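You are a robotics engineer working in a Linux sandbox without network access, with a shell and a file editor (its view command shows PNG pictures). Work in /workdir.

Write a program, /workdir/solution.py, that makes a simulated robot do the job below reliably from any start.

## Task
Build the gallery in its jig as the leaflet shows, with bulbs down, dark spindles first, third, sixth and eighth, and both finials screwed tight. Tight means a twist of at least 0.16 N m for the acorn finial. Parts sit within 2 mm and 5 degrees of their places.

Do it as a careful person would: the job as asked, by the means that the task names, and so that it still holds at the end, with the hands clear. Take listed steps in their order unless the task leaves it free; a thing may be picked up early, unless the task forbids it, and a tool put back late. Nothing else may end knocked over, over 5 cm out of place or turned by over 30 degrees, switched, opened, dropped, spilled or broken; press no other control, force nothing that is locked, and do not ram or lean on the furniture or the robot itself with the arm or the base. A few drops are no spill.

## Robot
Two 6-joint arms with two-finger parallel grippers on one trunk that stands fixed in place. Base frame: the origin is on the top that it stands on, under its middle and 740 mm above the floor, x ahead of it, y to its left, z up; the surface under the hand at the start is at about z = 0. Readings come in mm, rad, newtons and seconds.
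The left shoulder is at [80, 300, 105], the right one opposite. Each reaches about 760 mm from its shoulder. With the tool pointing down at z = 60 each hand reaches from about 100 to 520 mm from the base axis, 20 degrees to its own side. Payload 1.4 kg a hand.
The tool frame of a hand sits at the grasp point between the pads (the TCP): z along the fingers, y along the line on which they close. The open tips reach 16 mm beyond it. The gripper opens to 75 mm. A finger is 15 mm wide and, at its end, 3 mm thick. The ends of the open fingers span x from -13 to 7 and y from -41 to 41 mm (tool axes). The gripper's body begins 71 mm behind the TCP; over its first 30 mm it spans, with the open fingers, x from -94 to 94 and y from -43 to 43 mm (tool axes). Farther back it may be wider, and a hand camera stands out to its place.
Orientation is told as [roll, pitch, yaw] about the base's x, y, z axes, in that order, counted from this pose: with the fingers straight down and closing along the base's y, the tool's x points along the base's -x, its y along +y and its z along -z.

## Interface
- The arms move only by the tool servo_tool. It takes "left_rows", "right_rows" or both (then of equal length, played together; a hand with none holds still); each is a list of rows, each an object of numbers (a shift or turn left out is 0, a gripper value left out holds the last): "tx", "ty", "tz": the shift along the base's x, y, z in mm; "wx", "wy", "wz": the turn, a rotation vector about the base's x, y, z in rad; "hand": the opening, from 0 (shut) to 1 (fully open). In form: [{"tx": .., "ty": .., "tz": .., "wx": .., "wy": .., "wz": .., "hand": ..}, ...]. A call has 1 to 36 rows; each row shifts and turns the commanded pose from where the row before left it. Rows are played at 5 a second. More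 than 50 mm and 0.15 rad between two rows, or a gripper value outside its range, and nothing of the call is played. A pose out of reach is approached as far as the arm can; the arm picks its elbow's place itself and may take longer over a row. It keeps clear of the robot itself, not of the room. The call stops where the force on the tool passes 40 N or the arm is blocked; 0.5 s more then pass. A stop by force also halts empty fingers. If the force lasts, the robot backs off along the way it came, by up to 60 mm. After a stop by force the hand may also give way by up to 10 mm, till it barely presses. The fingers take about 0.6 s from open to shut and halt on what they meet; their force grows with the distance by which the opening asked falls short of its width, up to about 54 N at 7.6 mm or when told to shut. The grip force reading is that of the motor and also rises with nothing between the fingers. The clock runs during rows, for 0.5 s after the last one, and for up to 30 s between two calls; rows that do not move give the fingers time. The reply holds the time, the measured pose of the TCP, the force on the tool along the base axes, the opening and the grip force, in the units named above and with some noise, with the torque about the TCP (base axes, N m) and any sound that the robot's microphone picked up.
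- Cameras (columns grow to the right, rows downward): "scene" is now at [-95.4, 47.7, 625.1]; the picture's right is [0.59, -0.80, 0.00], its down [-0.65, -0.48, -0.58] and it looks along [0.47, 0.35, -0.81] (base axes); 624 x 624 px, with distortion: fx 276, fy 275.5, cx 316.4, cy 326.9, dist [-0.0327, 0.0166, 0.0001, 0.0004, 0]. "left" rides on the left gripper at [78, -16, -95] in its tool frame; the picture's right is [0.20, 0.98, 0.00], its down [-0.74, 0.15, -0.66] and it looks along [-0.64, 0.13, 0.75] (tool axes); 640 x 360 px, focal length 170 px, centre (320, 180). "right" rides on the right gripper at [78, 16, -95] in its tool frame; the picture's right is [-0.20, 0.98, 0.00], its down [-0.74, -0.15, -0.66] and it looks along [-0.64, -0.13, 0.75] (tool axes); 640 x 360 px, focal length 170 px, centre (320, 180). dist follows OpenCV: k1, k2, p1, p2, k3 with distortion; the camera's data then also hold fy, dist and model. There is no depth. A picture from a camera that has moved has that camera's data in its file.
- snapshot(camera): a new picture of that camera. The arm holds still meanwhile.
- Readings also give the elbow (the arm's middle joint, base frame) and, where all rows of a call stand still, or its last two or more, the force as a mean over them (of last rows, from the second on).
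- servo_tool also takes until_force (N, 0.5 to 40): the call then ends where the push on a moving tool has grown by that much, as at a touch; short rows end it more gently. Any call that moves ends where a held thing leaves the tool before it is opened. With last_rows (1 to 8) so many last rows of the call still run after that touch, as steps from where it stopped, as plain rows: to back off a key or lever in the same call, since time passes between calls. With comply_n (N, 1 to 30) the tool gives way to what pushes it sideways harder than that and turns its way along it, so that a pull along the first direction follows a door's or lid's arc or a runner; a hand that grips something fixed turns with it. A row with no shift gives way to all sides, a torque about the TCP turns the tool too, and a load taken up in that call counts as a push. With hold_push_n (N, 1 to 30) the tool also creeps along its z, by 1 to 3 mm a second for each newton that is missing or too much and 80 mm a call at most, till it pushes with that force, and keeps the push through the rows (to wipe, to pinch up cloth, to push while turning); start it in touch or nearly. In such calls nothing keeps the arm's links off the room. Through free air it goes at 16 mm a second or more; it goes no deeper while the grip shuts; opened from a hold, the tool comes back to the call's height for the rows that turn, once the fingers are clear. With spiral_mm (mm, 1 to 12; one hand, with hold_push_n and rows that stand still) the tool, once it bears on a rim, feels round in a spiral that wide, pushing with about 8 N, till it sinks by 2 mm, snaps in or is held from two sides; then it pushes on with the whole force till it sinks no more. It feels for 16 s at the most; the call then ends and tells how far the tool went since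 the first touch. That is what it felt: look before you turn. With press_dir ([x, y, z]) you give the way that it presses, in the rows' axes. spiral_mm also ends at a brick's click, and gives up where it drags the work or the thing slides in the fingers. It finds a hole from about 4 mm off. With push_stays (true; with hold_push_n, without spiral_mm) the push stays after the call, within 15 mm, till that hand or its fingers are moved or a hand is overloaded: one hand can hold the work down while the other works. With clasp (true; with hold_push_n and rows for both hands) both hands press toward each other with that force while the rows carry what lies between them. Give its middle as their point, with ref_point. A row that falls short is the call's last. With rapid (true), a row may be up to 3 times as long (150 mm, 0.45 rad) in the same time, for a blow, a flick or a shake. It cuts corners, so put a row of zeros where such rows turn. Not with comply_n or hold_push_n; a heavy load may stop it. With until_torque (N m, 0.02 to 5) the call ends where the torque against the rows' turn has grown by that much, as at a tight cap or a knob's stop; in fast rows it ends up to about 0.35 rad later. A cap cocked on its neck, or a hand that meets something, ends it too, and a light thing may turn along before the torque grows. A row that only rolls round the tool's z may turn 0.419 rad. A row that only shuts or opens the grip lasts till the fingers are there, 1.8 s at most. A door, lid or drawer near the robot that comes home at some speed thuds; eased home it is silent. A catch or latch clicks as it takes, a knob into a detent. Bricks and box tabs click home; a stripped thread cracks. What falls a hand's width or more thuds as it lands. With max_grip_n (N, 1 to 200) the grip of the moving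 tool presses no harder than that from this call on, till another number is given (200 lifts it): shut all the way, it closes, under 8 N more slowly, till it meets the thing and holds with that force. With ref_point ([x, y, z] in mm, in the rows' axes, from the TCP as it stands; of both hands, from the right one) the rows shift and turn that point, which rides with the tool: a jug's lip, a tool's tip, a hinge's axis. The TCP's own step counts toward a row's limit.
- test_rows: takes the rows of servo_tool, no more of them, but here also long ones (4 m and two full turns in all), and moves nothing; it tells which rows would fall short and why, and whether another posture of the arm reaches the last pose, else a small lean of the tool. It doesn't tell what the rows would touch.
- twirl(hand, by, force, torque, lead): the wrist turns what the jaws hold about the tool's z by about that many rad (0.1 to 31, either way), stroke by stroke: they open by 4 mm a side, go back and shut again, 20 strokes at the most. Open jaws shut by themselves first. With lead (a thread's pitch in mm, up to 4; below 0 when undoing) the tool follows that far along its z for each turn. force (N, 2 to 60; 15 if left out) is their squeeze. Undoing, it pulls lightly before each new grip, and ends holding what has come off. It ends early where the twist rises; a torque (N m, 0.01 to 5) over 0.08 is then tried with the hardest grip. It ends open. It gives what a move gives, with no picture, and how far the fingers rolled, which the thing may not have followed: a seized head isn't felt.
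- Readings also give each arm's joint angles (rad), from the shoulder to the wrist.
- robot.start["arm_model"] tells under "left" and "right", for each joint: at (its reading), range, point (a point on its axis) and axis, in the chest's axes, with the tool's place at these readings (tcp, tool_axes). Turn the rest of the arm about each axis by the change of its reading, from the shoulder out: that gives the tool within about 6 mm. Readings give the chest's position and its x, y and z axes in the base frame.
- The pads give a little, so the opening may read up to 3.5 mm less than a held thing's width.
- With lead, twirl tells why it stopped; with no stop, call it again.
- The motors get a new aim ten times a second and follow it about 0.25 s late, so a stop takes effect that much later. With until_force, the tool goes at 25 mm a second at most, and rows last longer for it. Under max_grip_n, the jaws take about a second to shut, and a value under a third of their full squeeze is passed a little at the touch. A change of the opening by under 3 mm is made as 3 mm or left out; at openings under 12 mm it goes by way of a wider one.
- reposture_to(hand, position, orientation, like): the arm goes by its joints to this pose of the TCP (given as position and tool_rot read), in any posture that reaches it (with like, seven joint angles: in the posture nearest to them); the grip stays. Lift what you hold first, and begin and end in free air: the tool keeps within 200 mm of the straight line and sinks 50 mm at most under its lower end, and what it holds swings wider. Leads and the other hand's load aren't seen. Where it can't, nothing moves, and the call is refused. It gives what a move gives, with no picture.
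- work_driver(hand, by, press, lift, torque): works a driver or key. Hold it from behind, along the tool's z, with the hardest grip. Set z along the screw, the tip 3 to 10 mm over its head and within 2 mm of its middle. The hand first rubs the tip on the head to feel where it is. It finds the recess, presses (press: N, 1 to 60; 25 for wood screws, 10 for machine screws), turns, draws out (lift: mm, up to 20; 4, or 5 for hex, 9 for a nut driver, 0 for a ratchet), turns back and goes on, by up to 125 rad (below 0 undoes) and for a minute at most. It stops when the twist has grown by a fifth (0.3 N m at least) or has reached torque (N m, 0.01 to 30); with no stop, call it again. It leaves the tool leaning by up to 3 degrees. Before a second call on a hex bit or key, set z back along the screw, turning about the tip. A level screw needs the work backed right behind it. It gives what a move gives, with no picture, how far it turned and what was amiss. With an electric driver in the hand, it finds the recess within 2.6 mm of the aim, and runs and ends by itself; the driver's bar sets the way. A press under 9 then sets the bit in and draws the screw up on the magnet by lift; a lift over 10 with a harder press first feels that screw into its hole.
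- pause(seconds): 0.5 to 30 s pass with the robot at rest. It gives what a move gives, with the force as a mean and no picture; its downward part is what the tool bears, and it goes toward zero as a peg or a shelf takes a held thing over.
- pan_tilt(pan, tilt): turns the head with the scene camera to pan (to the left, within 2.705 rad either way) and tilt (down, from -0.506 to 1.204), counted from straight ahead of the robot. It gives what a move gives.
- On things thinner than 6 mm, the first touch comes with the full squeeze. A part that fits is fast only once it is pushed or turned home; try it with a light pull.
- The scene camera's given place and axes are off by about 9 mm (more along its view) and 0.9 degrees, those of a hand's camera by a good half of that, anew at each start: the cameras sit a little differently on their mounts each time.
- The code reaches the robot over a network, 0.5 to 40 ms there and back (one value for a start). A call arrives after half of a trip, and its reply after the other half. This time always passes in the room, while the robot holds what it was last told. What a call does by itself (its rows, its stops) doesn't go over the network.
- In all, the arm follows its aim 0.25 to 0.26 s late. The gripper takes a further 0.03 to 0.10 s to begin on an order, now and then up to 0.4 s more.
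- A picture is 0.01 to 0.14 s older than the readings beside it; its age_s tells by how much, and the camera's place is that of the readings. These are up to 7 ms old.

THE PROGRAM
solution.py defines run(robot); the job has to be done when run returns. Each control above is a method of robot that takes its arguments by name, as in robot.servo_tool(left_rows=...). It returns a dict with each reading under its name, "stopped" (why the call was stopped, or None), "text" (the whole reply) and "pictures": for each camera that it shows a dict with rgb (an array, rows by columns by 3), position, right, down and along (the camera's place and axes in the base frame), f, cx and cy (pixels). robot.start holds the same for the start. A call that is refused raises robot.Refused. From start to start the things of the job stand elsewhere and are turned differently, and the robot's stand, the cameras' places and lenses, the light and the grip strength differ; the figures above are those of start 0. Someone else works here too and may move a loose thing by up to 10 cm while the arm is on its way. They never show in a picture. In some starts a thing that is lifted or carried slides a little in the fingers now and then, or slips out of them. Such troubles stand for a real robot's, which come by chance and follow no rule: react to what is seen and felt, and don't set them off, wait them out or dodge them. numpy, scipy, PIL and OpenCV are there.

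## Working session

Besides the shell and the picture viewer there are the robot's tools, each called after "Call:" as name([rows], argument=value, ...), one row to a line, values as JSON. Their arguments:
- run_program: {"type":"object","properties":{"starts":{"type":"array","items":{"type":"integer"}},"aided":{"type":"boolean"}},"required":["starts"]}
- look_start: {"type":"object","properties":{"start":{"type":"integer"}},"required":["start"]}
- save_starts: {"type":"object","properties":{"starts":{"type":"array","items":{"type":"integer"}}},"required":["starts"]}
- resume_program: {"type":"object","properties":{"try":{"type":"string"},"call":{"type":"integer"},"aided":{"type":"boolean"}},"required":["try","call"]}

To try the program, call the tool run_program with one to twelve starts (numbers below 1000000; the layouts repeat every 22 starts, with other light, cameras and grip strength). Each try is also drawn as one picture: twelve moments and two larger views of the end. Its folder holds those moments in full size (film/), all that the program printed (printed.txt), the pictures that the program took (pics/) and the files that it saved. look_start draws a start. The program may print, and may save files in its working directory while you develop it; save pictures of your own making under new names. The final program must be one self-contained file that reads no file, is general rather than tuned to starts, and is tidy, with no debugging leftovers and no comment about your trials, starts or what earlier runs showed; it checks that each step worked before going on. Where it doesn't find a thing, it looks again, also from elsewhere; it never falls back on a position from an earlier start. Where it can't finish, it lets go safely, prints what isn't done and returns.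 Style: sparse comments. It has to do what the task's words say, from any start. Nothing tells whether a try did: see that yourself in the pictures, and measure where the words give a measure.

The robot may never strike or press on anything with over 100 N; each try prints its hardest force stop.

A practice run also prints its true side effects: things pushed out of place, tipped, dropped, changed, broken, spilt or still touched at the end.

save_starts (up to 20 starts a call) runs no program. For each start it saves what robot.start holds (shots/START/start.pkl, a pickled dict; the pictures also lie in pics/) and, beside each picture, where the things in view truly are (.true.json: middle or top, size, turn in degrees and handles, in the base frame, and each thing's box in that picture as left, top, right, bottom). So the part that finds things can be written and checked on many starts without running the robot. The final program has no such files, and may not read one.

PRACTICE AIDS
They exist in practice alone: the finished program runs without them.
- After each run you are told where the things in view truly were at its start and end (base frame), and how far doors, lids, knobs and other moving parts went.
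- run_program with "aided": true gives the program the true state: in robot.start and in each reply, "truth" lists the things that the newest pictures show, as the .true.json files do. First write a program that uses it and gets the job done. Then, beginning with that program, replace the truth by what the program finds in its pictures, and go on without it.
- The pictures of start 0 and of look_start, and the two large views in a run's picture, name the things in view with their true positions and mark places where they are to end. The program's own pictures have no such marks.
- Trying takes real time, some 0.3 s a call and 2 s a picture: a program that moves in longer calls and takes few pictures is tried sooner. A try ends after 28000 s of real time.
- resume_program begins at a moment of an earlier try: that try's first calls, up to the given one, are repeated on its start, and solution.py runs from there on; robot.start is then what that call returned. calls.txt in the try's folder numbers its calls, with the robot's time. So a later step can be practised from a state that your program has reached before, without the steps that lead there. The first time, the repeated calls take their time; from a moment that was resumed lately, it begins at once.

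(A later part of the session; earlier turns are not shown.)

```bash
cd /workdir; cat src/i_hands.py
```

```text
# ---------------------------------------------------------------- taking and fitting

HOVER, FLEX = 14, 0.8


class Seat:
    """A place on a thing or on the table. What is put there first meets it by entry higher up, at the touch points."""

    def __init__(self, on, local, entry=0.0, touch=(0,)):
        self.on, self.local, self.entry, self.touch = on, local, entry, np.outer(touch, X)

    @property
    def T(self):
        return self.local if self.on is None else self.on.T @ self.local

    def misfit(self, thing):
        """How far a thing is beside and above this seat, and by how much it leans."""
        here = inv(self.T) @ thing.place
        points = carry(here, self.touch * np.sign(here[0, 0])) - self.touch
        return norm(points[:, :2]).max(), points[:, 2].max(), lean(here)

    def holds(self, thing):
        return thing.T is not None and thing.arm is None and (np.abs(self.misfit(thing)) < (2, 2.2, 0.08)).all()


def rise_over(thing, H):
    """How far the fingers have to rise from the grasp H to clear the thing."""
    near = carry(thing.place, thing.shape.cloud)
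    near = near[norm((near - H[:3, 3])[:, :2]) < 50]
    return (near[:, 2].max() - carry(H, FINGER_TIP)[:, 2].min() + 8) / approach(H)[2]


def to_take(arm, room, thing, grip):
    """The cost of taking a thing with this grip, and the symmetry that goes with it. None where it can't be done."""
    poses = thing.T @ SYMMETRIES[thing.kind] @ grip.T
    rise = max(rise_over(thing, poses[poses[:, 2, 2].argmin()]), thing.sunk + HOVER)
    found = stance_for(arm, room, poses, grip.width + WIDE, (0, min(rise / 2, 15), rise))
    return found and (found[0], SYMMETRIES[thing.kind][found[1]])


def to_fit(arm, room, kind, seat, grasp, width):
    top = seat.entry + HOVER
    found = stance_for(arm, room, seat.T @ TURNS[kind] @ grasp, width + AJAR, (0, 15, top / 2, top), seat.T[:3, 3] + Z * seat.entry)
    return found and (found[0], TURNS[kind][found[1]])


def cheapest(options, count=1):
    return dict(sorted(options.items(), key=lambda item: item[1][0])[:count])


class Hands(Scout):
    """Takes things and puts them into their seats."""

    def takes(self, thing, ways, stand_in=None):
        """Those of the ways (arm, grip) in which a thing can be taken, with the cost added."""
        rooms = {arm: self.room(arm, thing, more=[stand_in or thing]) for arm in self.arms}
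        found = {(arm, grip): to_take(arm, rooms[arm], stand_in or thing, grip) for arm, grip in ways}
        return {way: (ways[way][0] + take[0], take[1]) for way, take in found.items() if take}

    def fits(self, thing, seat, ways):
        rooms = {arm: self.room(arm, thing) for arm in self.arms}
        found = {(arm, grip): to_fit(arm, rooms[arm], thing.kind, seat, grip.T, grip.width) for arm, grip in ways}
        return {way: (ways[way][0] + fit[0], ways[way][1]) for way, fit in found.items() if fit}

    def stops(self, thing):
        """Free places where a thing can be put down for a while."""
        known, kind = self.known(thing), thing.kind
        room, spots = self.room(self.active, thing), []
        ring = np.array([turn(Z * a)[:, 0] for a in np.arange(12) * np.pi / 6])
        for arm, bearing, radius in product(self.arms, np.arange(-1.2, 1.7, 0.15), (260, 310, 360, 410)):
            spot = base_of(arm.side) + turn(Z * bearing * arm.side)[:, 0] * radius
            patch = spot + np.vstack([ring * 25, ring * 50])
            heights = level(known, patch)
            if np.ptp(heights) == 0 and heights[0] < JIG_TOP and on_table(spot + ring * 90).all():
                spot[2] = heights[0]
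                free = min(room.clearance(spot + ring * r + Z * r * 0.6, 0, r * 0.55) / r for r in (12, 30, 60, 100, 150))
                spots.append((abs(radius - 330) / 400 + norm(spot - thing.middle) / 1500 - 4 * free, spot))
        chosen = []
        for _, spot in sorted(spots, key=lambda s: s[0]):
            if len(chosen) < 5 and all(norm(spot - other) > 90 for other in chosen):
                chosen.append(spot)
        rests = [(rest, 12 if lean(rest) > 0.8 else 1) for rest in RESTS[kind][kind == 'spindle':2]] if kind in SMALL else [(pose(), 12)]
        seats = [Seat(None, flat(*spot, 2 * np.pi * k / count) @ rest) for spot in chosen for rest, count in rests for k in range(count)]
        if kind == 'spindle':
            seats += [seat for stand in known if stand.kind == 'stand' for seat in rack(stand)]
        return [seat for seat in seats if room.clearance(carry(shifted(seat.T, Z * (seat.entry + 6)), thing.shape.cloud)) > 4]

    def plan(self, thing, seat, variety):
        """Arm, grip, symmetry and where to go: to the seat, or else to a stop where the thing can be taken anew."""
        ways = {(arm, grip): (grip.cost + 1.5 * (arm is not self.active) + variety * self.world.rng.random(), None)
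                for arm in self.arms for grip in GRIPS[thing.kind]}
        options = []
        for limit in (1.5, np.inf):
            takes = self.takes(thing, {way: known for way, known in ways.items() if known[0] < limit})
            options = [(cost, *way, S, seat) for way, (cost, S) in self.fits(thing, seat, takes).items()]
            if any(option[0] < 4 for option in options):
                break
        if takes and not any(option[0] < 10 for option in options):
            takes, onward = cheapest(takes, 10), cheapest(self.fits(thing, seat, ways), 24)
            for stop in self.stops(thing):
                for way, (cost, S) in cheapest(self.fits(thing, stop, takes)).items():
                    stand_in = Thing(thing.kind)
                    stand_in.T = stop.T
                    rest = min([again for again, _ in self.takes(thing, onward, stand_in).values()], default=50)
                    options.append((0.5 * cost + rest + 3, *way, S, stop))
        if not options:
            raise Trouble(f'there is no grasp for the {thing.kind}')
        return min(options, key=lambda option: option[0])[1:]

    def confirm(self, arm, thing):
        """Looks whether a thing is still where it is believed to be."""
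        base = thing.base
        if base is thing and thing.kind not in LEVELS:
            self.world.loosen(thing, doubt(1.5, 0, 0, 0.005))
        self.look(arm)
        if base.kind in LEVELS and rating((t.match, t.share) for t in self.known() if t.base is base) < GONE:
            self.trace(base)
            raise Trouble(f'the {base.kind} had been moved')
        if thing.kind in GRIPS and arm.held is None and thing.match < GONE:
            here, width = arm.tool, arm.width
            if not self.verify(arm, thing):
                raise Trouble(f'the {thing.kind} is not where it was')
            self.travel(arm, here, width)

    def verify(self, arm, thing):
        """Looks at a thing from up to three sides. One that is not there counts as lost."""
        sights = []
        for aside in (0, -0.9, 0.9):
            if self.peek(arm, thing.middle, [aside], 110 if thing.kind in SMALL else 190):
                sights.append((thing.match, thing.share))
                if thing.match > 0.7:
                    return True
        if rating(sights) < GONE and sum(share for _, share in sights) > 0.2:
            thing.lose()
        return thing.T is not None

    def take(self, arm, thing, grip, S):
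        def over(height):
            H = thing.T @ S @ grip.T
            H = shifted(H, approach(H) * height)
            return arm.eased(H, H[:3, 3])

        rise = rise_over(thing, over(0))
        headroom = carry(thing.T, thing.shape.cloud)[:, 2].max() + 25 - over(rise)[2, 3]
        if headroom > 30:
            self.travel(arm, arm.true(raised(arm.aim(over(rise)), arm.side, headroom))[0], grip.width + WIDE)
            self.confirm(arm, thing)
        self.travel(arm, over(rise), grip.width + WIDE)
        self.confirm(arm, thing)
        if norm(gap(arm.tool, over(rise))[:3]) > 2.5:
            arm.go(over(rise))
        arm.steer(over(4), step=10)
        self.confirm(arm, thing)
        for _ in range(3):
            miss = arm.steer(over(0))
            if miss is None or norm(miss[:3]) < 0.9:
                break
        ideal, before, lift = inv(grip.T), arm.tool, max(thing.sunk + HOVER, 20)
        arm.grip(0)
        if abs(arm.width - grip.width + 1.2) > 3:
            arm.grip(grip.width + WIDE)
            arm.go(over(rise))
            self.verify(arm, thing)
            raise Trouble(f'the fingers have missed the {thing.kind}')
        T = nudged(ideal, gap(ideal, inv(before) @ thing.T @ S) * [1, 0, 1, 0, 1, 0])
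        self.world.put(thing, T, np.diag(np.array([0.7, 0.4, 0.6, 0.01, 0.012, 0.01]) ** 2), arm=arm)
        arm.held, arm.hold, thing.sunk = thing, grip, 0
        H = shifted(arm.tool, Z * lift)
        arm.go(arm.eased(H, H[:3, 3]), step=8)

    def slacken(self, thing, slide, pivot):
        """Allows for a held thing having slid downward and pivoted between the pads."""
        M, down = lever(thing.T[:3, 3] - Z * 9), thing.arm.tool[2, :3] * [1, 0, 1]
        cov = np.diag(np.array([0.1 + slide / 6, 0.03, 0.1 + slide / 6, 0.002, 0.003 + pivot, 0.002]) ** 2)
        cov[:3, :3] += np.outer(down, down) * slide ** 2
        self.world.loosen(thing, M @ cov @ M.T)

    def regard(self, arm):
        """Looks at the thing in the hand. Returns whether it has shifted there."""
        world, thing, view = self.world, arm.held, arm.snapshot()
        before, trials = world.remember(), []
        for slide, pivot, handicap in ((0, 0, 0), (4, 0, 0.13), (0, 0.15, 0.16), (8, 0.3, 0.2)):
            if not trials or max(trial[0] for trial in trials) < 0.75:
                world.recall(before)
                self.slacken(thing, slide, pivot)
                self.study(view)
                trials.append((thing.match - handicap, handicap > 0, world.remember()))
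        _, shifted_in_hand, memory = max(trials, key=lambda trial: trial[0])
        world.recall(memory)
        return shifted_in_hand

    def fit(self, arm, seat):
        """Brings the held thing to a seat, feels it in, presses it home and lets go."""
        thing, grip = arm.held, arm.hold

        def over(height, aside=np.zeros(3)):
            T = shifted(seat.T @ S, Z * height + aside)
            return arm.eased(T @ inv(thing.T), T[:3, 3])

        def height():
            return carry(thing.place, thing.shape.middle)[2] - carry(seat.T, thing.shape.middle)[2]

        def press(to, aside):
            """Goes down to a height; where it lags, it pushes harder and makes up for the wrist's give."""
            T, push = over(to, aside), arm.allowance
            for _ in range(3):
                arm.go(nudged(T, push), step=2.5)
                if height() < max(to + 1.4, 1) or arm.force[2] > 7:
                    break
                push = push + gap(arm.tool, T) * [1, 1, 0, 1, 1, 1] - [0, 0, 2.5, 0, 0, 0]
            return height() - to

        for _ in range(3):
            found = to_fit(arm, self.room(arm), thing.kind, seat, inv(thing.T), grip.width)
            if not found:
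                raise Trouble(f'the {thing.kind} is held badly')
            S = found[1]
            self.travel(arm, over(seat.entry + HOVER))
            if not self.regard(arm):
                break
        if seat.on is not None and rating((t.match, t.share) for t in self.known() if t.base is seat.on.base) < GONE:
            self.confirm(arm, seat.on)
        aside = np.zeros(3)
        for attempt in range(12 if seat.entry else 0):
            aside = spiral(attempt - 1) * 0.55
            arm.steer(over(seat.entry + 4.5, aside), step=5)
            self.regard(arm)
            for _ in range(5):
                arm.steer(over(seat.entry + 2, aside))
                if norm((carry(thing.place, seat.touch) - carry(seat.T @ S, seat.touch) - aside)[:, :2]).max() < 0.7:
                    break
            if press(seat.entry - 4, aside) < 1.4:
                break
            self.slacken(thing, max(abs(height() + FLEX - seat.entry) - 1, 0), 0.02 * (thing.kind != 'finial'))
        else:
            if seat.entry:
                arm.go(over(seat.entry + HOVER), step=5)
                raise Trouble(f'the {thing.kind} does not go in')
            arm.steer(over(3), step=5)
        snags, home = 0, -3.5 if seat.entry else -1.5
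        while snags < 2 + seat.entry / 8:
            goal = max(height() - 6, home)
            short = press(goal, aside)
            if goal == home and height() < 1:
                break
            if short > 2.5:
                snags += 1
                press(height() + 2, aside)
                self.slacken(thing, 0, 0.03)
                self.regard(arm)
                aside = spiral(snags - 1) * 0.5
        left = height()
        press(max(left + 1.5, -0.5), aside)
        self.let_go(arm, seat, S, left)

    def let_go(self, arm, seat, S, left):
        thing, H = arm.held, arm.tool
        H, arm.held = shifted(H, approach(H) * rise_over(thing, H)), None
        tilt, yaw = (0.02, 1e-4) if thing.kind in SMALL else (0.004, 0.004)
        cov = doubt(0.5, 1.5 + max(left, 0) / 2, tilt, yaw) if seat.entry else resting(thing.shape, seat.T, 2)
        self.world.put(thing, seat.T @ S, cov, on=seat.on)
        thing.sunk = seat.entry
        arm.grip(arm.hold.width + AJAR)
        arm.go(arm.eased(H, H[:3, 3]), step=10)
        self.look(arm)
        if not seat.entry:
            thing.lose()
        elif not (thing.match > SEEN and seat.holds(thing)):
            self.verify(arm, thing)

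    def set_down(self, arm):
        """Puts the held thing down at the best stop."""
        thing, room = arm.held, self.room(arm)
        found = [(to_fit(arm, room, thing.kind, stop, inv(thing.T), arm.hold.width), stop) for stop in self.stops(thing)]
        found = [(fit[0] + 3 * lean(stop.T), stop) for fit, stop in found if fit]
        if not found:
            raise Trouble(f'there is no place to put the {thing.kind} down')
        self.fit(arm, min(found, key=lambda item: item[0])[1])

    def install(self, thing, seat):
        """Brings a thing into its seat, in as many goes as it takes."""
        setbacks = []
        for _ in range(20):
            if seat.holds(thing):
                return
            try:
                if thing.T is None:
                    self.locate(thing)
                elif thing.arm is None:
                    arm, grip, S, target = self.plan(thing, seat, len(setbacks) / 2)
                    self.use(arm)
                    self.take(arm, thing, grip, S)
                    self.fit(arm, target)
                elif len(setbacks) % 2:
                    self.fit(thing.arm, seat)
                else:
                    self.set_down(thing.arm)
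            except Trouble as trouble:
                setbacks.append(str(trouble))
                if setbacks.count(str(trouble)) > 5:
                    raise
                print(f'Trying again: {trouble}.')
        raise Trouble(f'the {thing.kind} does not get into its place')


def spiral(k):
    return turn(Z * k * 2.4)[:, 0] * np.sqrt(k + 1) * (k > 0)


def rack(stand):
    return [Seat(stand, flat(x, y, RACK_TOP - TENON), TENON) for x, y in RACK_HOLES]
```

```bash
cd /workdir; cat src/h_scout.py src/f_planner.py
```

```text
# ---------------------------------------------------------------- looking about

# Bearing from straight ahead to the arm's own side, radius, height, tilt, roll, sway and opening.
SURVEY = {'left': [(0, 280, 210, 0.35, 0, 0, 75), (-0.9, 300, 210, 0.35, -0.7, 0, 30), (-0.7, 300, 210, 0.35, 1.2, -0.3, 75),
                   (-0.1, 320, 210, 0.4, -1.3, 0.3, 50), (0.2, 230, 290, 0.8, -0.3, 0, 75), (0.6, 300, 210, 0.35, -1.2, 0, 50),
                   (0.7, 380, 200, 0.42, 0.4, 0, 30), (0.9, 200, 200, 0.3, 0, 0, 75), (1.3, 380, 200, 0.42, 0.2, 0, 75),
                   (1.7, 330, 210, 0.35, -1.1, 0.3, 50)],
          'right': [(0, 280, 210, 0.35, 0, 0, 75), (-0.9, 300, 210, 0.35, -0.7, 0, 30), (-0.7, 300, 210, 0.35, 1.2, -0.3, 75),
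                    (-0.4, 230, 290, 0.8, -0.3, 0, 75), (-0.1, 320, 210, 0.4, -1.3, 0.3, 50)]}
PARK = {'left': (1.0, 220, 220, 0.45, 0, 0), 'right': (0, 240, 450, 1.3, 0, 0)}
GONE = 0.45


def stance(side, bearing, radius, z, tilt, roll, sway):
    R = turn(Z * bearing * side)
    return pose(base_of(side) + R @ X * radius + Z * z, R @ turn(Y * -tilt) @ turn(X * sway * side) @ turn(Z * roll * side) @ DOWN)


def outlooks(arm, room, spot, aside, distance):
    """Free poses of a hand that points at a spot, the best first."""
    for more, share, tilt in product((0, 50, 100), (1, 0.6, 0.3, 0), np.arange(0.25, 1.05, 0.1)):
        R = turn(Z * (heading(spot - base_of(arm.side)) + aside * share)) @ turn(Y * -tilt) @ DOWN
        H = pose(spot - R[:, 2] * (more + max(distance, (110 - spot[2]) / np.cos(tilt))), R)
        if leeway(arm.aim(H)) > 0.06 and room.hand_clearance(H, arm.side, FULL_OPEN) > 20:
            yield H


def rating(sights):
    """The mean match over some sights."""
    match, share = np.array([*sights, (0, 0.05)]).T
    return match @ share / share.sum()


class Scout:
    """Moves the arms through free air and keeps track of where things are."""

    def __init__(self, robot):
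        self.robot, self.world = robot, World()
        self.arms = [Arm(robot, self.world, name) for name in ('left', 'right')]
        self.active = self.arms[0]

    def new(self, kind):
        return self.world.enlist(Thing(kind))

    def known(self, *but):
        return [t for t in self.world.things if t.arm is None and t not in but]

    def room(self, arm, *but, more=()):
        return Room([*self.known(*but), *more], [other for other in self.arms if other not in (arm, self.active)])

    def park(self, arm):
        self.travel(arm, stance(arm.side, *PARK[arm.name]))

    def use(self, arm):
        """Parks the other arm. An arm's first pictures tell how it truly stands."""
        if arm is not self.active:
            self.park(self.active)
            self.active = arm
        if not arm.ready:
            sights = [sight for view in self.sweep(arm) for sight in self.world.review(view, self.known() + [None]).values()]
            arm.ready = rating(sights) > SEEN

    def try_travel(self, arm, T, width=None):
        """Returns whether there was a free way to T."""
        goal, width = arm.aim(T), width if arm.held is None else None
        load = [] if arm.held is None else [carry(arm.held.T, arm.held.shape.cloud[::2])]
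        legs = leeway(goal) > 0 and route(arm, self.room(arm), goal, {round(width or arm.width), round(arm.width)}, load)
        for k, leg in enumerate(legs or []):
            if leg and not arm.follow(leg, 1 if 0 < k < len(legs) - 1 else 0.7, width=width if k == 1 else None):
                raise Trouble('the arm was stopped on its way')
        if legs:
            arm.relax()
        return bool(legs)

    def travel(self, arm, T, width=None):
        if not self.try_travel(arm, T, width):
            raise Trouble('there is no free way for the arm')

    def study(self, view):
        seen = self.world.absorb(view, self.world.things)
        for thing in self.world.things:
            thing.match, thing.share = seen.get(thing, (0, 0))
        return view

    def look(self, arm):
        return self.study(arm.snapshot())

    def sweep(self, arm):
        """Pictures of the whole table from high above it."""
        return [arm.snapshot() for *way, width in SURVEY[arm.name] if self.try_travel(arm, stance(arm.side, *way), width)]

    def peek(self, arm, spot, asides, distance=110):
        """Pictures of a spot from close by, each from as far to that side as the arm can go."""
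        views = []
        for aside in asides:
            with suppress(Trouble):
                if any(self.try_travel(arm, H, FULL_OPEN) for H in outlooks(arm, self.room(arm), spot, aside, distance)):
                    views.append(self.look(arm))
        return views

    def pick_out(self, thing, views, wanted):
        """Gives a thing the pose that fits the views best. Returns its match and share in each view."""
        world, thing.T = self.world, None
        for view in views:
            world.review(view, [])
            mask_known(view, self.known())
        before, tried, best = world.remember(), [], (0, world.remember(), {})
        for merit, T, cov in search(thing.kind, views, self.known(), wanted, world.rng):
            middle = carry(T, thing.shape.middle)
            if len(tried) < 4 and all(norm(middle - other) > 10 or abs(T[:3, 2] @ axis) < 0.9 for other, axis in tried):
                tried.append((middle, T[:3, 2]))
                world.put(thing, T, cov)
                sights = {view: sight for view in views for sight in world.review(view, [thing]).values()}
                score = rating(sights.values()) + 2 * merit
                if score > best[0] and abs(thing.middle[2] - middle[2]) < 6:
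                    best = score, world.remember(), sights
                world.recall(before)
        world.recall(best[1])
        return best[2]

    def find(self, arm, thing, views, wanted=on_table):
        """Seeks a thing in the views, and makes sure of it from close by. New pictures are added to the views."""
        refused, small = [], thing.kind in SMALL

        def left_over(points):
            return np.all([wanted(points), *(~near(points) for near in refused)], axis=0)

        for _ in range(4 if views else 0):
            sights = self.pick_out(thing, views, left_over)
            if thing.T is None or not small and rating(sights.values()) > 0.7:
                break
            spot, thing.T = thing.middle, None
            close = self.peek(arm, spot, (-0.8, 0, 0.8), 110 if small else 190)
            views += close
            sights = self.pick_out(thing, views, around(spot, 35 if small else 70))
            if rating(sorted(sights[view] for view in close if view in sights)[-2:]) > SEEN:
                break
            thing.T = None
            refused.append(around(spot, 25))
        return thing.T is not None

    def find_from_above(self, things):
        """Finds large things with the head's camera."""
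        view = View(self.robot.snapshot(camera='scene')['pictures']['scene'])
        for thing in things:
            for _, T, _ in search(thing.kind, [view], self.known(), on_table, self.world.rng)[:1]:
                self.world.put(thing, T, doubt(18, 0.2, 0.001, 0.025))

    def locate(self, thing):
        """Finds a thing anew: near where it was last seen, else all over the table and with either arm."""
        arm, spot = self.active, thing.last_seen
        if spot is not None:
            spot = np.r_[spot[:2], 20]
            if self.find(arm, thing, self.peek(arm, spot, (-1, -0.3, 0.3, 1), 190), around(spot, 170)):
                return
        for arm in (arm, *(other for other in self.arms if other is not arm and arm.held is None), arm):
            self.use(arm)
            if self.find(arm, thing, self.sweep(arm)):
                return
        raise Trouble(f'the {thing.kind} is not to be found')

    def trace(self, base):
        """Finds a jig or a stand anew, with all that sits on it."""
        world, old = self.world, base.T
        riders = [(t, inv(old) @ t.T) for t in self.known(base) if t.base is base]
        base.lose()
        for rider, _ in riders:
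            rider.T = None
        try:
            self.locate(base)
        finally:
            if base.T is None:
                base.T = old
            if base.T[:3, 0] @ old[:3, 0] < 0:
                base.T = base.T @ flat(0, 0, 0, np.pi)
            for rider, local in riders:
                world.put(rider, base.T @ local, doubt(0.7, 0.3, 0.01, 0.005), on=rider.on)


# ---------------------------------------------------------------- planning

# Solids are a centre, half sizes, and whether they are round. These are the robot's mast and pedestals, with a margin.
FRAME = np.array([(0, 0, 350, 22, 22, 350, 1), (0, 0, 20, 55, 55, 20, 1), (60, 300, 70, 52, 52, 70, 1),
                  (60, -300, 70, 52, 52, 70, 1), (60, 300, 0, 45, 155, 45, 0), (60, -300, 0, 45, 155, 45, 0)], float)


class Room:
    """The solids that a hand has to keep clear of."""

    def __init__(self, things, arms=()):
        rows = [(np.eye(4), solid) for solid in FRAME] + [(t.T, solid) for t in things for solid in t.shape.solids]
        rows += [(pose(centre), (0, 0, 0, r, r, r, 1)) for arm in arms for centre, r in zip(*arm.balls())]
        self.centre = np.array([carry(T, solid[:3]) for T, solid in rows])
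        self.axes = np.array([T[:3, :3] for T, _ in rows])
        self.half = np.array([solid[3:6] for _, solid in rows], float)
        self.round = np.array([solid[6] > 0 for _, solid in rows])

    def distances(self, points, among=slice(None)):
        v = np.abs((points - self.centre[among, None]) @ self.axes[among])
        drums = self.round[among]
        v[drums, :, 0], v[drums, :, 1] = np.hypot(v[drums, :, 0], v[drums, :, 1]), -1e3
        v -= self.half[among, None]
        return norm(np.maximum(v, 0)) + np.minimum(v.max(2), 0)

    def clearance(self, points, radii=0.0, most=30):
        middle = (points.min(0) + points.max(0)) / 2
        near = self.distances(middle[None])[:, 0] < (norm(points - middle) + radii).max() + most
        least = min((points[:, 2] - radii).min(), most)
        return min(least, (self.distances(points, near) - radii).min()) if near.any() else least

    def hand_clearance(self, T, side, width, most=30):
        return min(self.clearance(carry(T, balls[:, :3]), balls[:, 3], most) for balls in hand_balls(side, round(width)))


def raised(q, side, by):
    """A posture with the hand higher up: leaning outward and drawn inward as far as wrist and elbow need."""
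    T = shifted(chain(q, side)[0], Z * by)
    for _ in range(70):
        up, out = joints(T, side), outward(T, side)
        if up[2] < min(q[2], 0.6):
            T = shifted(T, out * -3)
        elif overhang(up) < 45:
            T = shifted(T, out * 3)
        elif up[3] > HIGH[3] - 0.04:
            T = about(T[:3, 3], np.cross(out, Z) * 0.02) @ T
        else:
            return np.clip(up, LOW + 0.02, HIGH - 0.02)
    return q


def route(arm, room, goal, widths, load):
    """Legs of postures (up, across, down) with room to spare for hand, forearm and load, or None."""
    start, side, stand = joints(arm.sent, arm.side), arm.side, arm.stand()

    def measure(q):
        T, points, axes = chain(q + arm.offsets(gravity(*chain(q, side))), side)
        T = stand @ T
        spare = [room.hand_clearance(T, side, width, 50) for width in widths]
        spare += [room.clearance(*arm_balls(points, axes, side), 50), elbow_room(T, points, side) + 12]
        return min(spare + [room.clearance(carry(T, points), 0, 50) for points in load])

    def passes(a, b, wanted):
        probe = [chain(q, side)[0] for q in np.linspace(a, b, 5)]
        sweep = 4 * max(norm(g[:3]) + 90 * norm(g[3:]) for g in map(gap, probe, probe[1:])) + 1e-6
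        share = 0.0
        while share < 1:
            spare = measure(a + (b - a) * share) - wanted
            if spare < 0:
                return False
            share += (spare + 4) / sweep
        return True

    def ladder(q):
        rungs = [(q, measure(q))]
        for lift in (25, 30, 35, 40, 50, 60):
            up = raised(rungs[-1][0], side, lift)
            if not passes(rungs[-1][0], up, min(rungs[0][1] - 2.5, 5)):
                break
            rungs.append((up, measure(up)))
        return rungs

    ups, downs = ladder(start), ladder(goal)
    pairs = sorted(product(range(len(ups)), range(len(downs))), key=lambda ij: sum(ij) + max(ij))
    for wanted, (i, j) in product((22, 12), pairs):
        (a, spare_a), (b, spare_b) = ups[i], downs[j]
        near, far = sorted((a, b), key=lambda q: norm((chain(q, side)[0][:3, 3] - base_of(side))[:2]))
        drawn_in = np.r_[0.8 * far[0] + 0.2 * near[0], near[1:]]
        for way in ([a, b], [a, drawn_in, b]):
            if min(spare_a, spare_b) > wanted + 2 and all(passes(p, q, wanted) for p, q in zip(way, way[1:])):
                return [[q for q, _ in ups[1:i + 1]], *([q] for q in way[1:]), [q for q, _ in downs[:j]][::-1]]
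    return None


class Grip:
    """A way to hold a thing: the tool's pose in its frame, tilted in the fingers' plane, and the width there."""

    def __init__(self, height, width, tilt, pad, floor=-99.0, along=0.0, cost=0.0):
        R = turn(Y * -tilt) @ DOWN
        T = pose((along, 0, height) - R @ (Z * pad), R)
        self.T = shifted(T, Z * max(0, floor - carry(T, FINGER_TIP)[:, 2].min()))
        self.width, self.tilt, self.cost = width, tilt, cost + 1.5 * min(abs(tilt - 0.1), 1.2) ** 1.5


STEEP, SLANTED = np.radians(np.arange(-30, 51, 10)), np.radians(np.arange(-160, 161, 10))
GRIPS = {
    'foot rail': [Grip(9, 36, t, 10, 3, x, abs(x) / 15) for t in STEEP for x in (0, -50, 50)],
    'top rail': [Grip(8, 30, t, 10, 3, x, abs(x) / 15) for t in STEEP for x in (0, -50, 50, -90, 90)],
    'spindle': [Grip(62, 14, t, 10) for t in STEEP] + [Grip(62, 14, t, 13, cost=2) for t in SLANTED],
    'post': [Grip(53, 24, t, pad, cost=(pad - 9) / 2) for t in SLANTED[5:-5] for pad in (9, 12)],
    'finial': [Grip(8, 28, t, 10, 2.5) for t in STEEP] + [Grip(8, 28, t, pad, cost=pad / 2 - 4) for t in SLANTED for pad in (10, 13)],
}
WIDE, AJAR = 13, 7

# The moves of a thing onto itself. A post may also be turned upside down.
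TURNS = {kind: np.array([flat(0, 0, 0, a) for a in np.arange(0, 6.28, np.pi if 'rail' in kind else np.pi / 12)]) for kind in GRIPS}
SYMMETRIES = {**TURNS, 'post': np.vstack([TURNS['post'], pose(Z * POST[-1][1], DOWN) @ TURNS['post']])}


def approach(H):
    """The steepest way up that keeps a thing between the fingers."""
    return unit(Z - H[:3, 1] * H[2, 1])


def stance_for(arm, room, poses, width, rises, sight=None):
    """The best of these tool poses, each to be kept along a way up. Returns cost and number, or None."""
    back, side, ranked = inv(arm.stand()), arm.side, []
    offsets = arm.offsets(np.array([0, 8, 5, 1, 0, 0]))
    reach = norm(poses[:, :3, 3] - poses[:, :3, :3] @ TOOL - base_of(side) - SHOULDER * Z)
    for k in np.nonzero((poses[:, 2, 2] < -0.2) & (np.abs(poses[:, 2, 1]) < 0.6) & (reach < 620))[0]:
        H = poses[k]
        q = joints(back @ H, side) - offsets
        if leeway(q) > 0.04:
            up = joints(back @ shifted(H, approach(H) * rises[-1]), side) - offsets
            excess = max(0, up[3] - HIGH[3] + 0.15)
            up[3] -= excess
            spare = min(leeway(q), leeway(up))
            if spare > 0.04 and excess < 0.3 and q[2] > 0.6 and up[2] > 0.51:
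                strain = 0.2 * abs(q[5]) + 0.5 * abs(q[4] - np.pi / 2) + 0.2 / (q[2] - 0.45)
                ranked.append((strain + 0.08 / spare + 5 * excess, k))
    best = None
    for cost, k in sorted(ranked):
        if best is not None and cost + 0.5 > best[0]:
            break
        H = poses[k]
        clear = min(room.hand_clearance(shifted(H, approach(H) * rise), side, width) for rise in rises)
        clear = min(clear, elbow_room(*chain(joints(back @ H, side), side)[:2], side))
        if sight is not None:
            line = np.linspace(sight, carry(H, arm.mount[:3, 3]), 12)[2:]
            cost += 0.15 * max(0, 12 - room.clearance(line))
        if clear > 0.8 and (best is None or cost + 4 / clear < best[0]):
            best = cost + 4 / clear, k
    return best
```

```bash
cd /workdir; cat src/d_world.py
```

```text
# ---------------------------------------------------------------- what is known of arms and things

SEEN = 0.6


def doubt(xy, z, tilt, yaw):
    return np.diag(np.array([xy, xy, z, tilt, tilt, yaw]) ** 2)


class Thing:
    """A part. T is its pose in the base frame, or in the tool frame of the arm that holds it."""

    def __init__(self, kind):
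        self.kind, self.shape, self.T = kind, SHAPES[kind], None
        self.arm = self.index = self.on = self.last_seen = None
        self.match = self.share = self.sunk = 0

    def correct(self, d):
        if self.T is not None:
            self.T = nudged(self.T, d)

    @property
    def place(self):
        return self.T if self.arm is None else self.arm.tool @ self.T

    @property
    def middle(self):
        return carry(self.place, self.shape.middle)

    @property
    def base(self):
        return self if self.on is None else self.on.base

    def lose(self):
        self.last_seen, self.T, self.arm, self.on, self.sunk = self.middle, None, None, None, 0


class Body:
    """How an arm truly stands for its readings: base, zeros, sag, play, slack and camera mount."""
    BASE, ZERO, SAG, PLAY, SLACK, MOUNT = (slice(k, k + 6) for k in range(0, 36, 6))
    SLACK_SIZE = 0.002

    def __init__(self, side):
        self.side, self.mount, self.q, self.sense = side, lens_mount(side), np.zeros(6), np.zeros(6)
        self.index, self.errors = None, np.zeros(36)
        self.errors[self.SAG] = [0, 0.0007, 0.0014, 0.003, 0.015, 0.01]

    def prior(self):
        free = float(self.side < 0)
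        return np.diag(np.r_[8 * free + 0.01, 8 * free + 0.01, 4, 0.012, 0.02, 1e-5, 0.03 * free + 1e-5, [0.025] * 5,
                             1e-5, 0.0005, 0.0008, 0.003, 0.012, 0.015, 0.002, [0.0007] * 5, [self.SLACK_SIZE] * 6,
                             3.5, 3.5, 3.5, 0.007, 0.007, 0.007] ** 2)

    def correct(self, d):
        self.errors = self.errors + d

    def stand(self):
        """The true pose of the frame in which the arm is read."""
        origin = base_of(self.side)
        return nudged(pose(origin), self.errors[self.BASE]) @ pose(-origin)

    def offsets(self, load):
        e = self.errors
        return e[self.ZERO] + e[self.SAG] * load + e[self.PLAY] * self.sense + e[self.SLACK]

    def true(self, q):
        """The tool's true pose at these readings, and its twist by the errors."""
        load = gravity(*chain(q + self.errors[self.ZERO], self.side))
        T, points, axes = chain(q + self.offsets(load), self.side)
        J = np.vstack([np.cross(axes, T[:3, 3] - points).T, axes.T])
        by_base = lever(T[:3, 3] - base_of(self.side))
        return self.stand() @ T, np.hstack([by_base, J, J * load, J * self.sense, J, np.zeros((6, 6))])

    @property
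    def tool(self):
        return self.true(self.q)[0]

    def camera(self):
        T, J = self.true(self.q)
        C = T @ nudged(self.mount, self.errors[self.MOUNT])
        J = lever(C[:3, 3] - T[:3, 3]) @ J
        J[:, self.MOUNT] = both(T[:3, :3])
        return C, J

    def aim(self, T):
        """The readings at which the tool truly stands at T."""
        q = joints(inv(self.stand()) @ T, self.side)
        return q - self.offsets(gravity(*chain(q, self.side)))


class World:
    """A Kalman filter over the arms' errors and the things' poses, fed with the edges in the hands' pictures."""

    def __init__(self):
        self.cov, self.owners = np.zeros((0, 0)), []
        self.rng = np.random.default_rng(0)

    @property
    def things(self):
        """The things whose place is known."""
        return [owner for owner in self.owners if isinstance(owner, Thing) and owner.T is not None]

    def enlist(self, owner, cov=np.zeros((6, 6))):
        n = len(self.cov)
        owner.index = slice(n, n + len(cov))
        self.cov = np.pad(self.cov, (0, len(cov)))
        self.cov[owner.index, owner.index] = cov
        self.owners.append(owner)
        return owner

    def remember(self):
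        return self.cov.copy(), [dict(vars(owner)) for owner in self.owners]

    def recall(self, memory):
        self.cov = memory[0].copy()
        for owner, state in zip(self.owners, memory[1]):
            vars(owner).update(state)

    def put(self, thing, T, cov, arm=None, on=None):
        """Gives a thing a new pose, uncertain by cov and by as much as the thing that it sits on."""
        thing.T, thing.arm, thing.on, i = T, arm, on, thing.index
        J = np.zeros((6, len(self.cov)))
        if on is not None:
            J[:, on.index] = lever(T[:3, 3] - on.T[:3, 3])
        rows = J @ self.cov
        self.cov[i], self.cov[:, i] = rows, rows.T
        self.cov[i, i] = rows @ J.T + cov

    def loosen(self, thing, cov):
        self.cov[thing.index, thing.index] += cov

    def fade(self, arm, keep):
        """An arm's slack is drawn anew as it moves."""
        i = arm.index.start + np.arange(36)[Body.SLACK]
        arm.errors = arm.errors.copy()
        arm.errors[Body.SLACK] *= keep
        self.cov[i] *= keep
        self.cov[:, i] *= keep
        self.cov[i, i] += (1 - keep ** 2) * Body.SLACK_SIZE ** 2

    def correct(self, d):
        for owner in self.owners:
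            owner.correct(d[owner.index])

    def sighting(self, view, thing):
        """A thing's edges (for None the fingers'), their flow, and its twist before the camera by the errors."""
        arm = view.arm
        view.T, by_camera = arm.camera()
        tool, by_tool = arm.true(arm.q)
        J = np.zeros((6, len(self.cov)))
        if thing is None:
            T, edges = tool, Edges.of_fingers(view, tool, arm.width)
            J[:, arm.index] = by_tool
        else:
            T = thing.place
            edges = Edges.of(view, thing.shape, T, [(t.shape, t.place) for t in self.things if t is not thing])
            J[:, thing.index] = np.eye(6) if thing.arm is None else both(tool[:3, :3])
            if thing.arm is not None:
                J[:, arm.index] = lever(T[:3, 3] - tool[:3, 3]) @ by_tool
        J[:, arm.index] -= lever(T[:3, 3] - view.eye) @ by_camera
        return edges, view.flow(edges.points, T[:3, 3]), J

    def solve(self, cov, facts, done):
        """The correction still due after the one done, and the new covariance."""
        info = sum(J.T @ H @ J for J, H, g in facts)
        cov = np.linalg.solve(np.eye(len(cov)) + cov @ info, cov)
        cov = (cov + cov.T) / 2
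        return cov @ (sum(J.T @ g for J, H, g in facts) + info @ done) - done, cov

    def polish(self, view, targets, cov, done, reaches):
        """Iterated update from the nearest edges. Returns the correction, the covariance and each target's match."""
        after, matches = cov, {}
        for most in reaches:
            seen = []
            for target in targets:
                edges, flow, J = self.sighting(view, target)
                if len(edges) >= 10:
                    rows = (edges.normal[..., None] * flow).sum(1)
                    reach = np.clip(1.3 + 2 * np.sqrt(dot(rows @ (J @ after @ J.T), rows)), 1.5, most)
                    seen.append((target, edges, J, rows, *view.seek(edges, reach), reach))
            if not seen:
                break
            step = np.zeros(len(cov))
            for k in range(4):
                facts = [(J, *evidence(edges, rows, offset, strength, offset - rows @ (J @ step), reach * (0.5 + 0.5 ** k)))
                         for _, edges, J, rows, offset, strength, reach in seen]
                step, after = self.solve(cov, facts, done)
            self.correct(step)
            done = done + step
            matches = {target: agreement(edges, strength, offset - rows @ (J @ step))
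                       for target, edges, J, rows, offset, strength, _ in seen}
        return done, after, matches

    def absorb(self, view, targets):
        """Takes in what a picture shows of the targets. Returns for each one in view its match and the share in view."""
        arm = view.arm
        blur = np.sqrt(np.diag(self.cov)[arm.index][Body.MOUNT][:3].max())
        view.T = arm.camera()[0]
        view.cover([carry(arm.tool, hull) for hull in arm.hulls()], 2 + int(blur * 1.5))
        sizes = {t: len(self.sighting(view, t)[0]) for t in targets}
        done, cov, matches, good = np.zeros(len(self.cov)), self.cov, {}, []
        for target in sorted((t for t in targets if sizes[t] >= 10), key=lambda t: (t is not None, -sizes[t])):
            edges, flow, J = self.sighting(view, target)
            if len(edges) < 10:
                continue
            C, start = J @ cov @ J.T, np.zeros(len(cov))
            if ((flow @ C) * flow).sum((1, 2)).mean() > 1.5 ** 2:
                start = cov @ J.T @ np.linalg.solve(C + 1e-12 * np.eye(6), view.hunt(edges, flow, C, self.rng))
                self.correct(start)
            step, after, match = self.polish(view, [target], cov, start, (3, 2))
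            matches[target] = match.get(target, 0)
            if matches[target] > (0.72 if start.any() else SEEN):
                good.append(target)
                done, cov = done + step, after
            else:
                self.correct(-step)
        done, self.cov, final = self.polish(view, good, self.cov, done, (1.6, 1.6))
        matches.update(final)
        view.T = arm.camera()[0]
        return {t: (match, sizes[t] / t.shape.count) for t, match in matches.items() if t is not None}

    def review(self, view, targets):
        """Absorbs an earlier picture."""
        arm = view.arm
        now = arm.q, arm.sense, arm.width
        arm.q, arm.sense, arm.width = view.state
        self.fade(arm, 0)
        seen = self.absorb(view, targets)
        self.fade(arm, 0)
        arm.q, arm.sense, arm.width = now
        return seen
```

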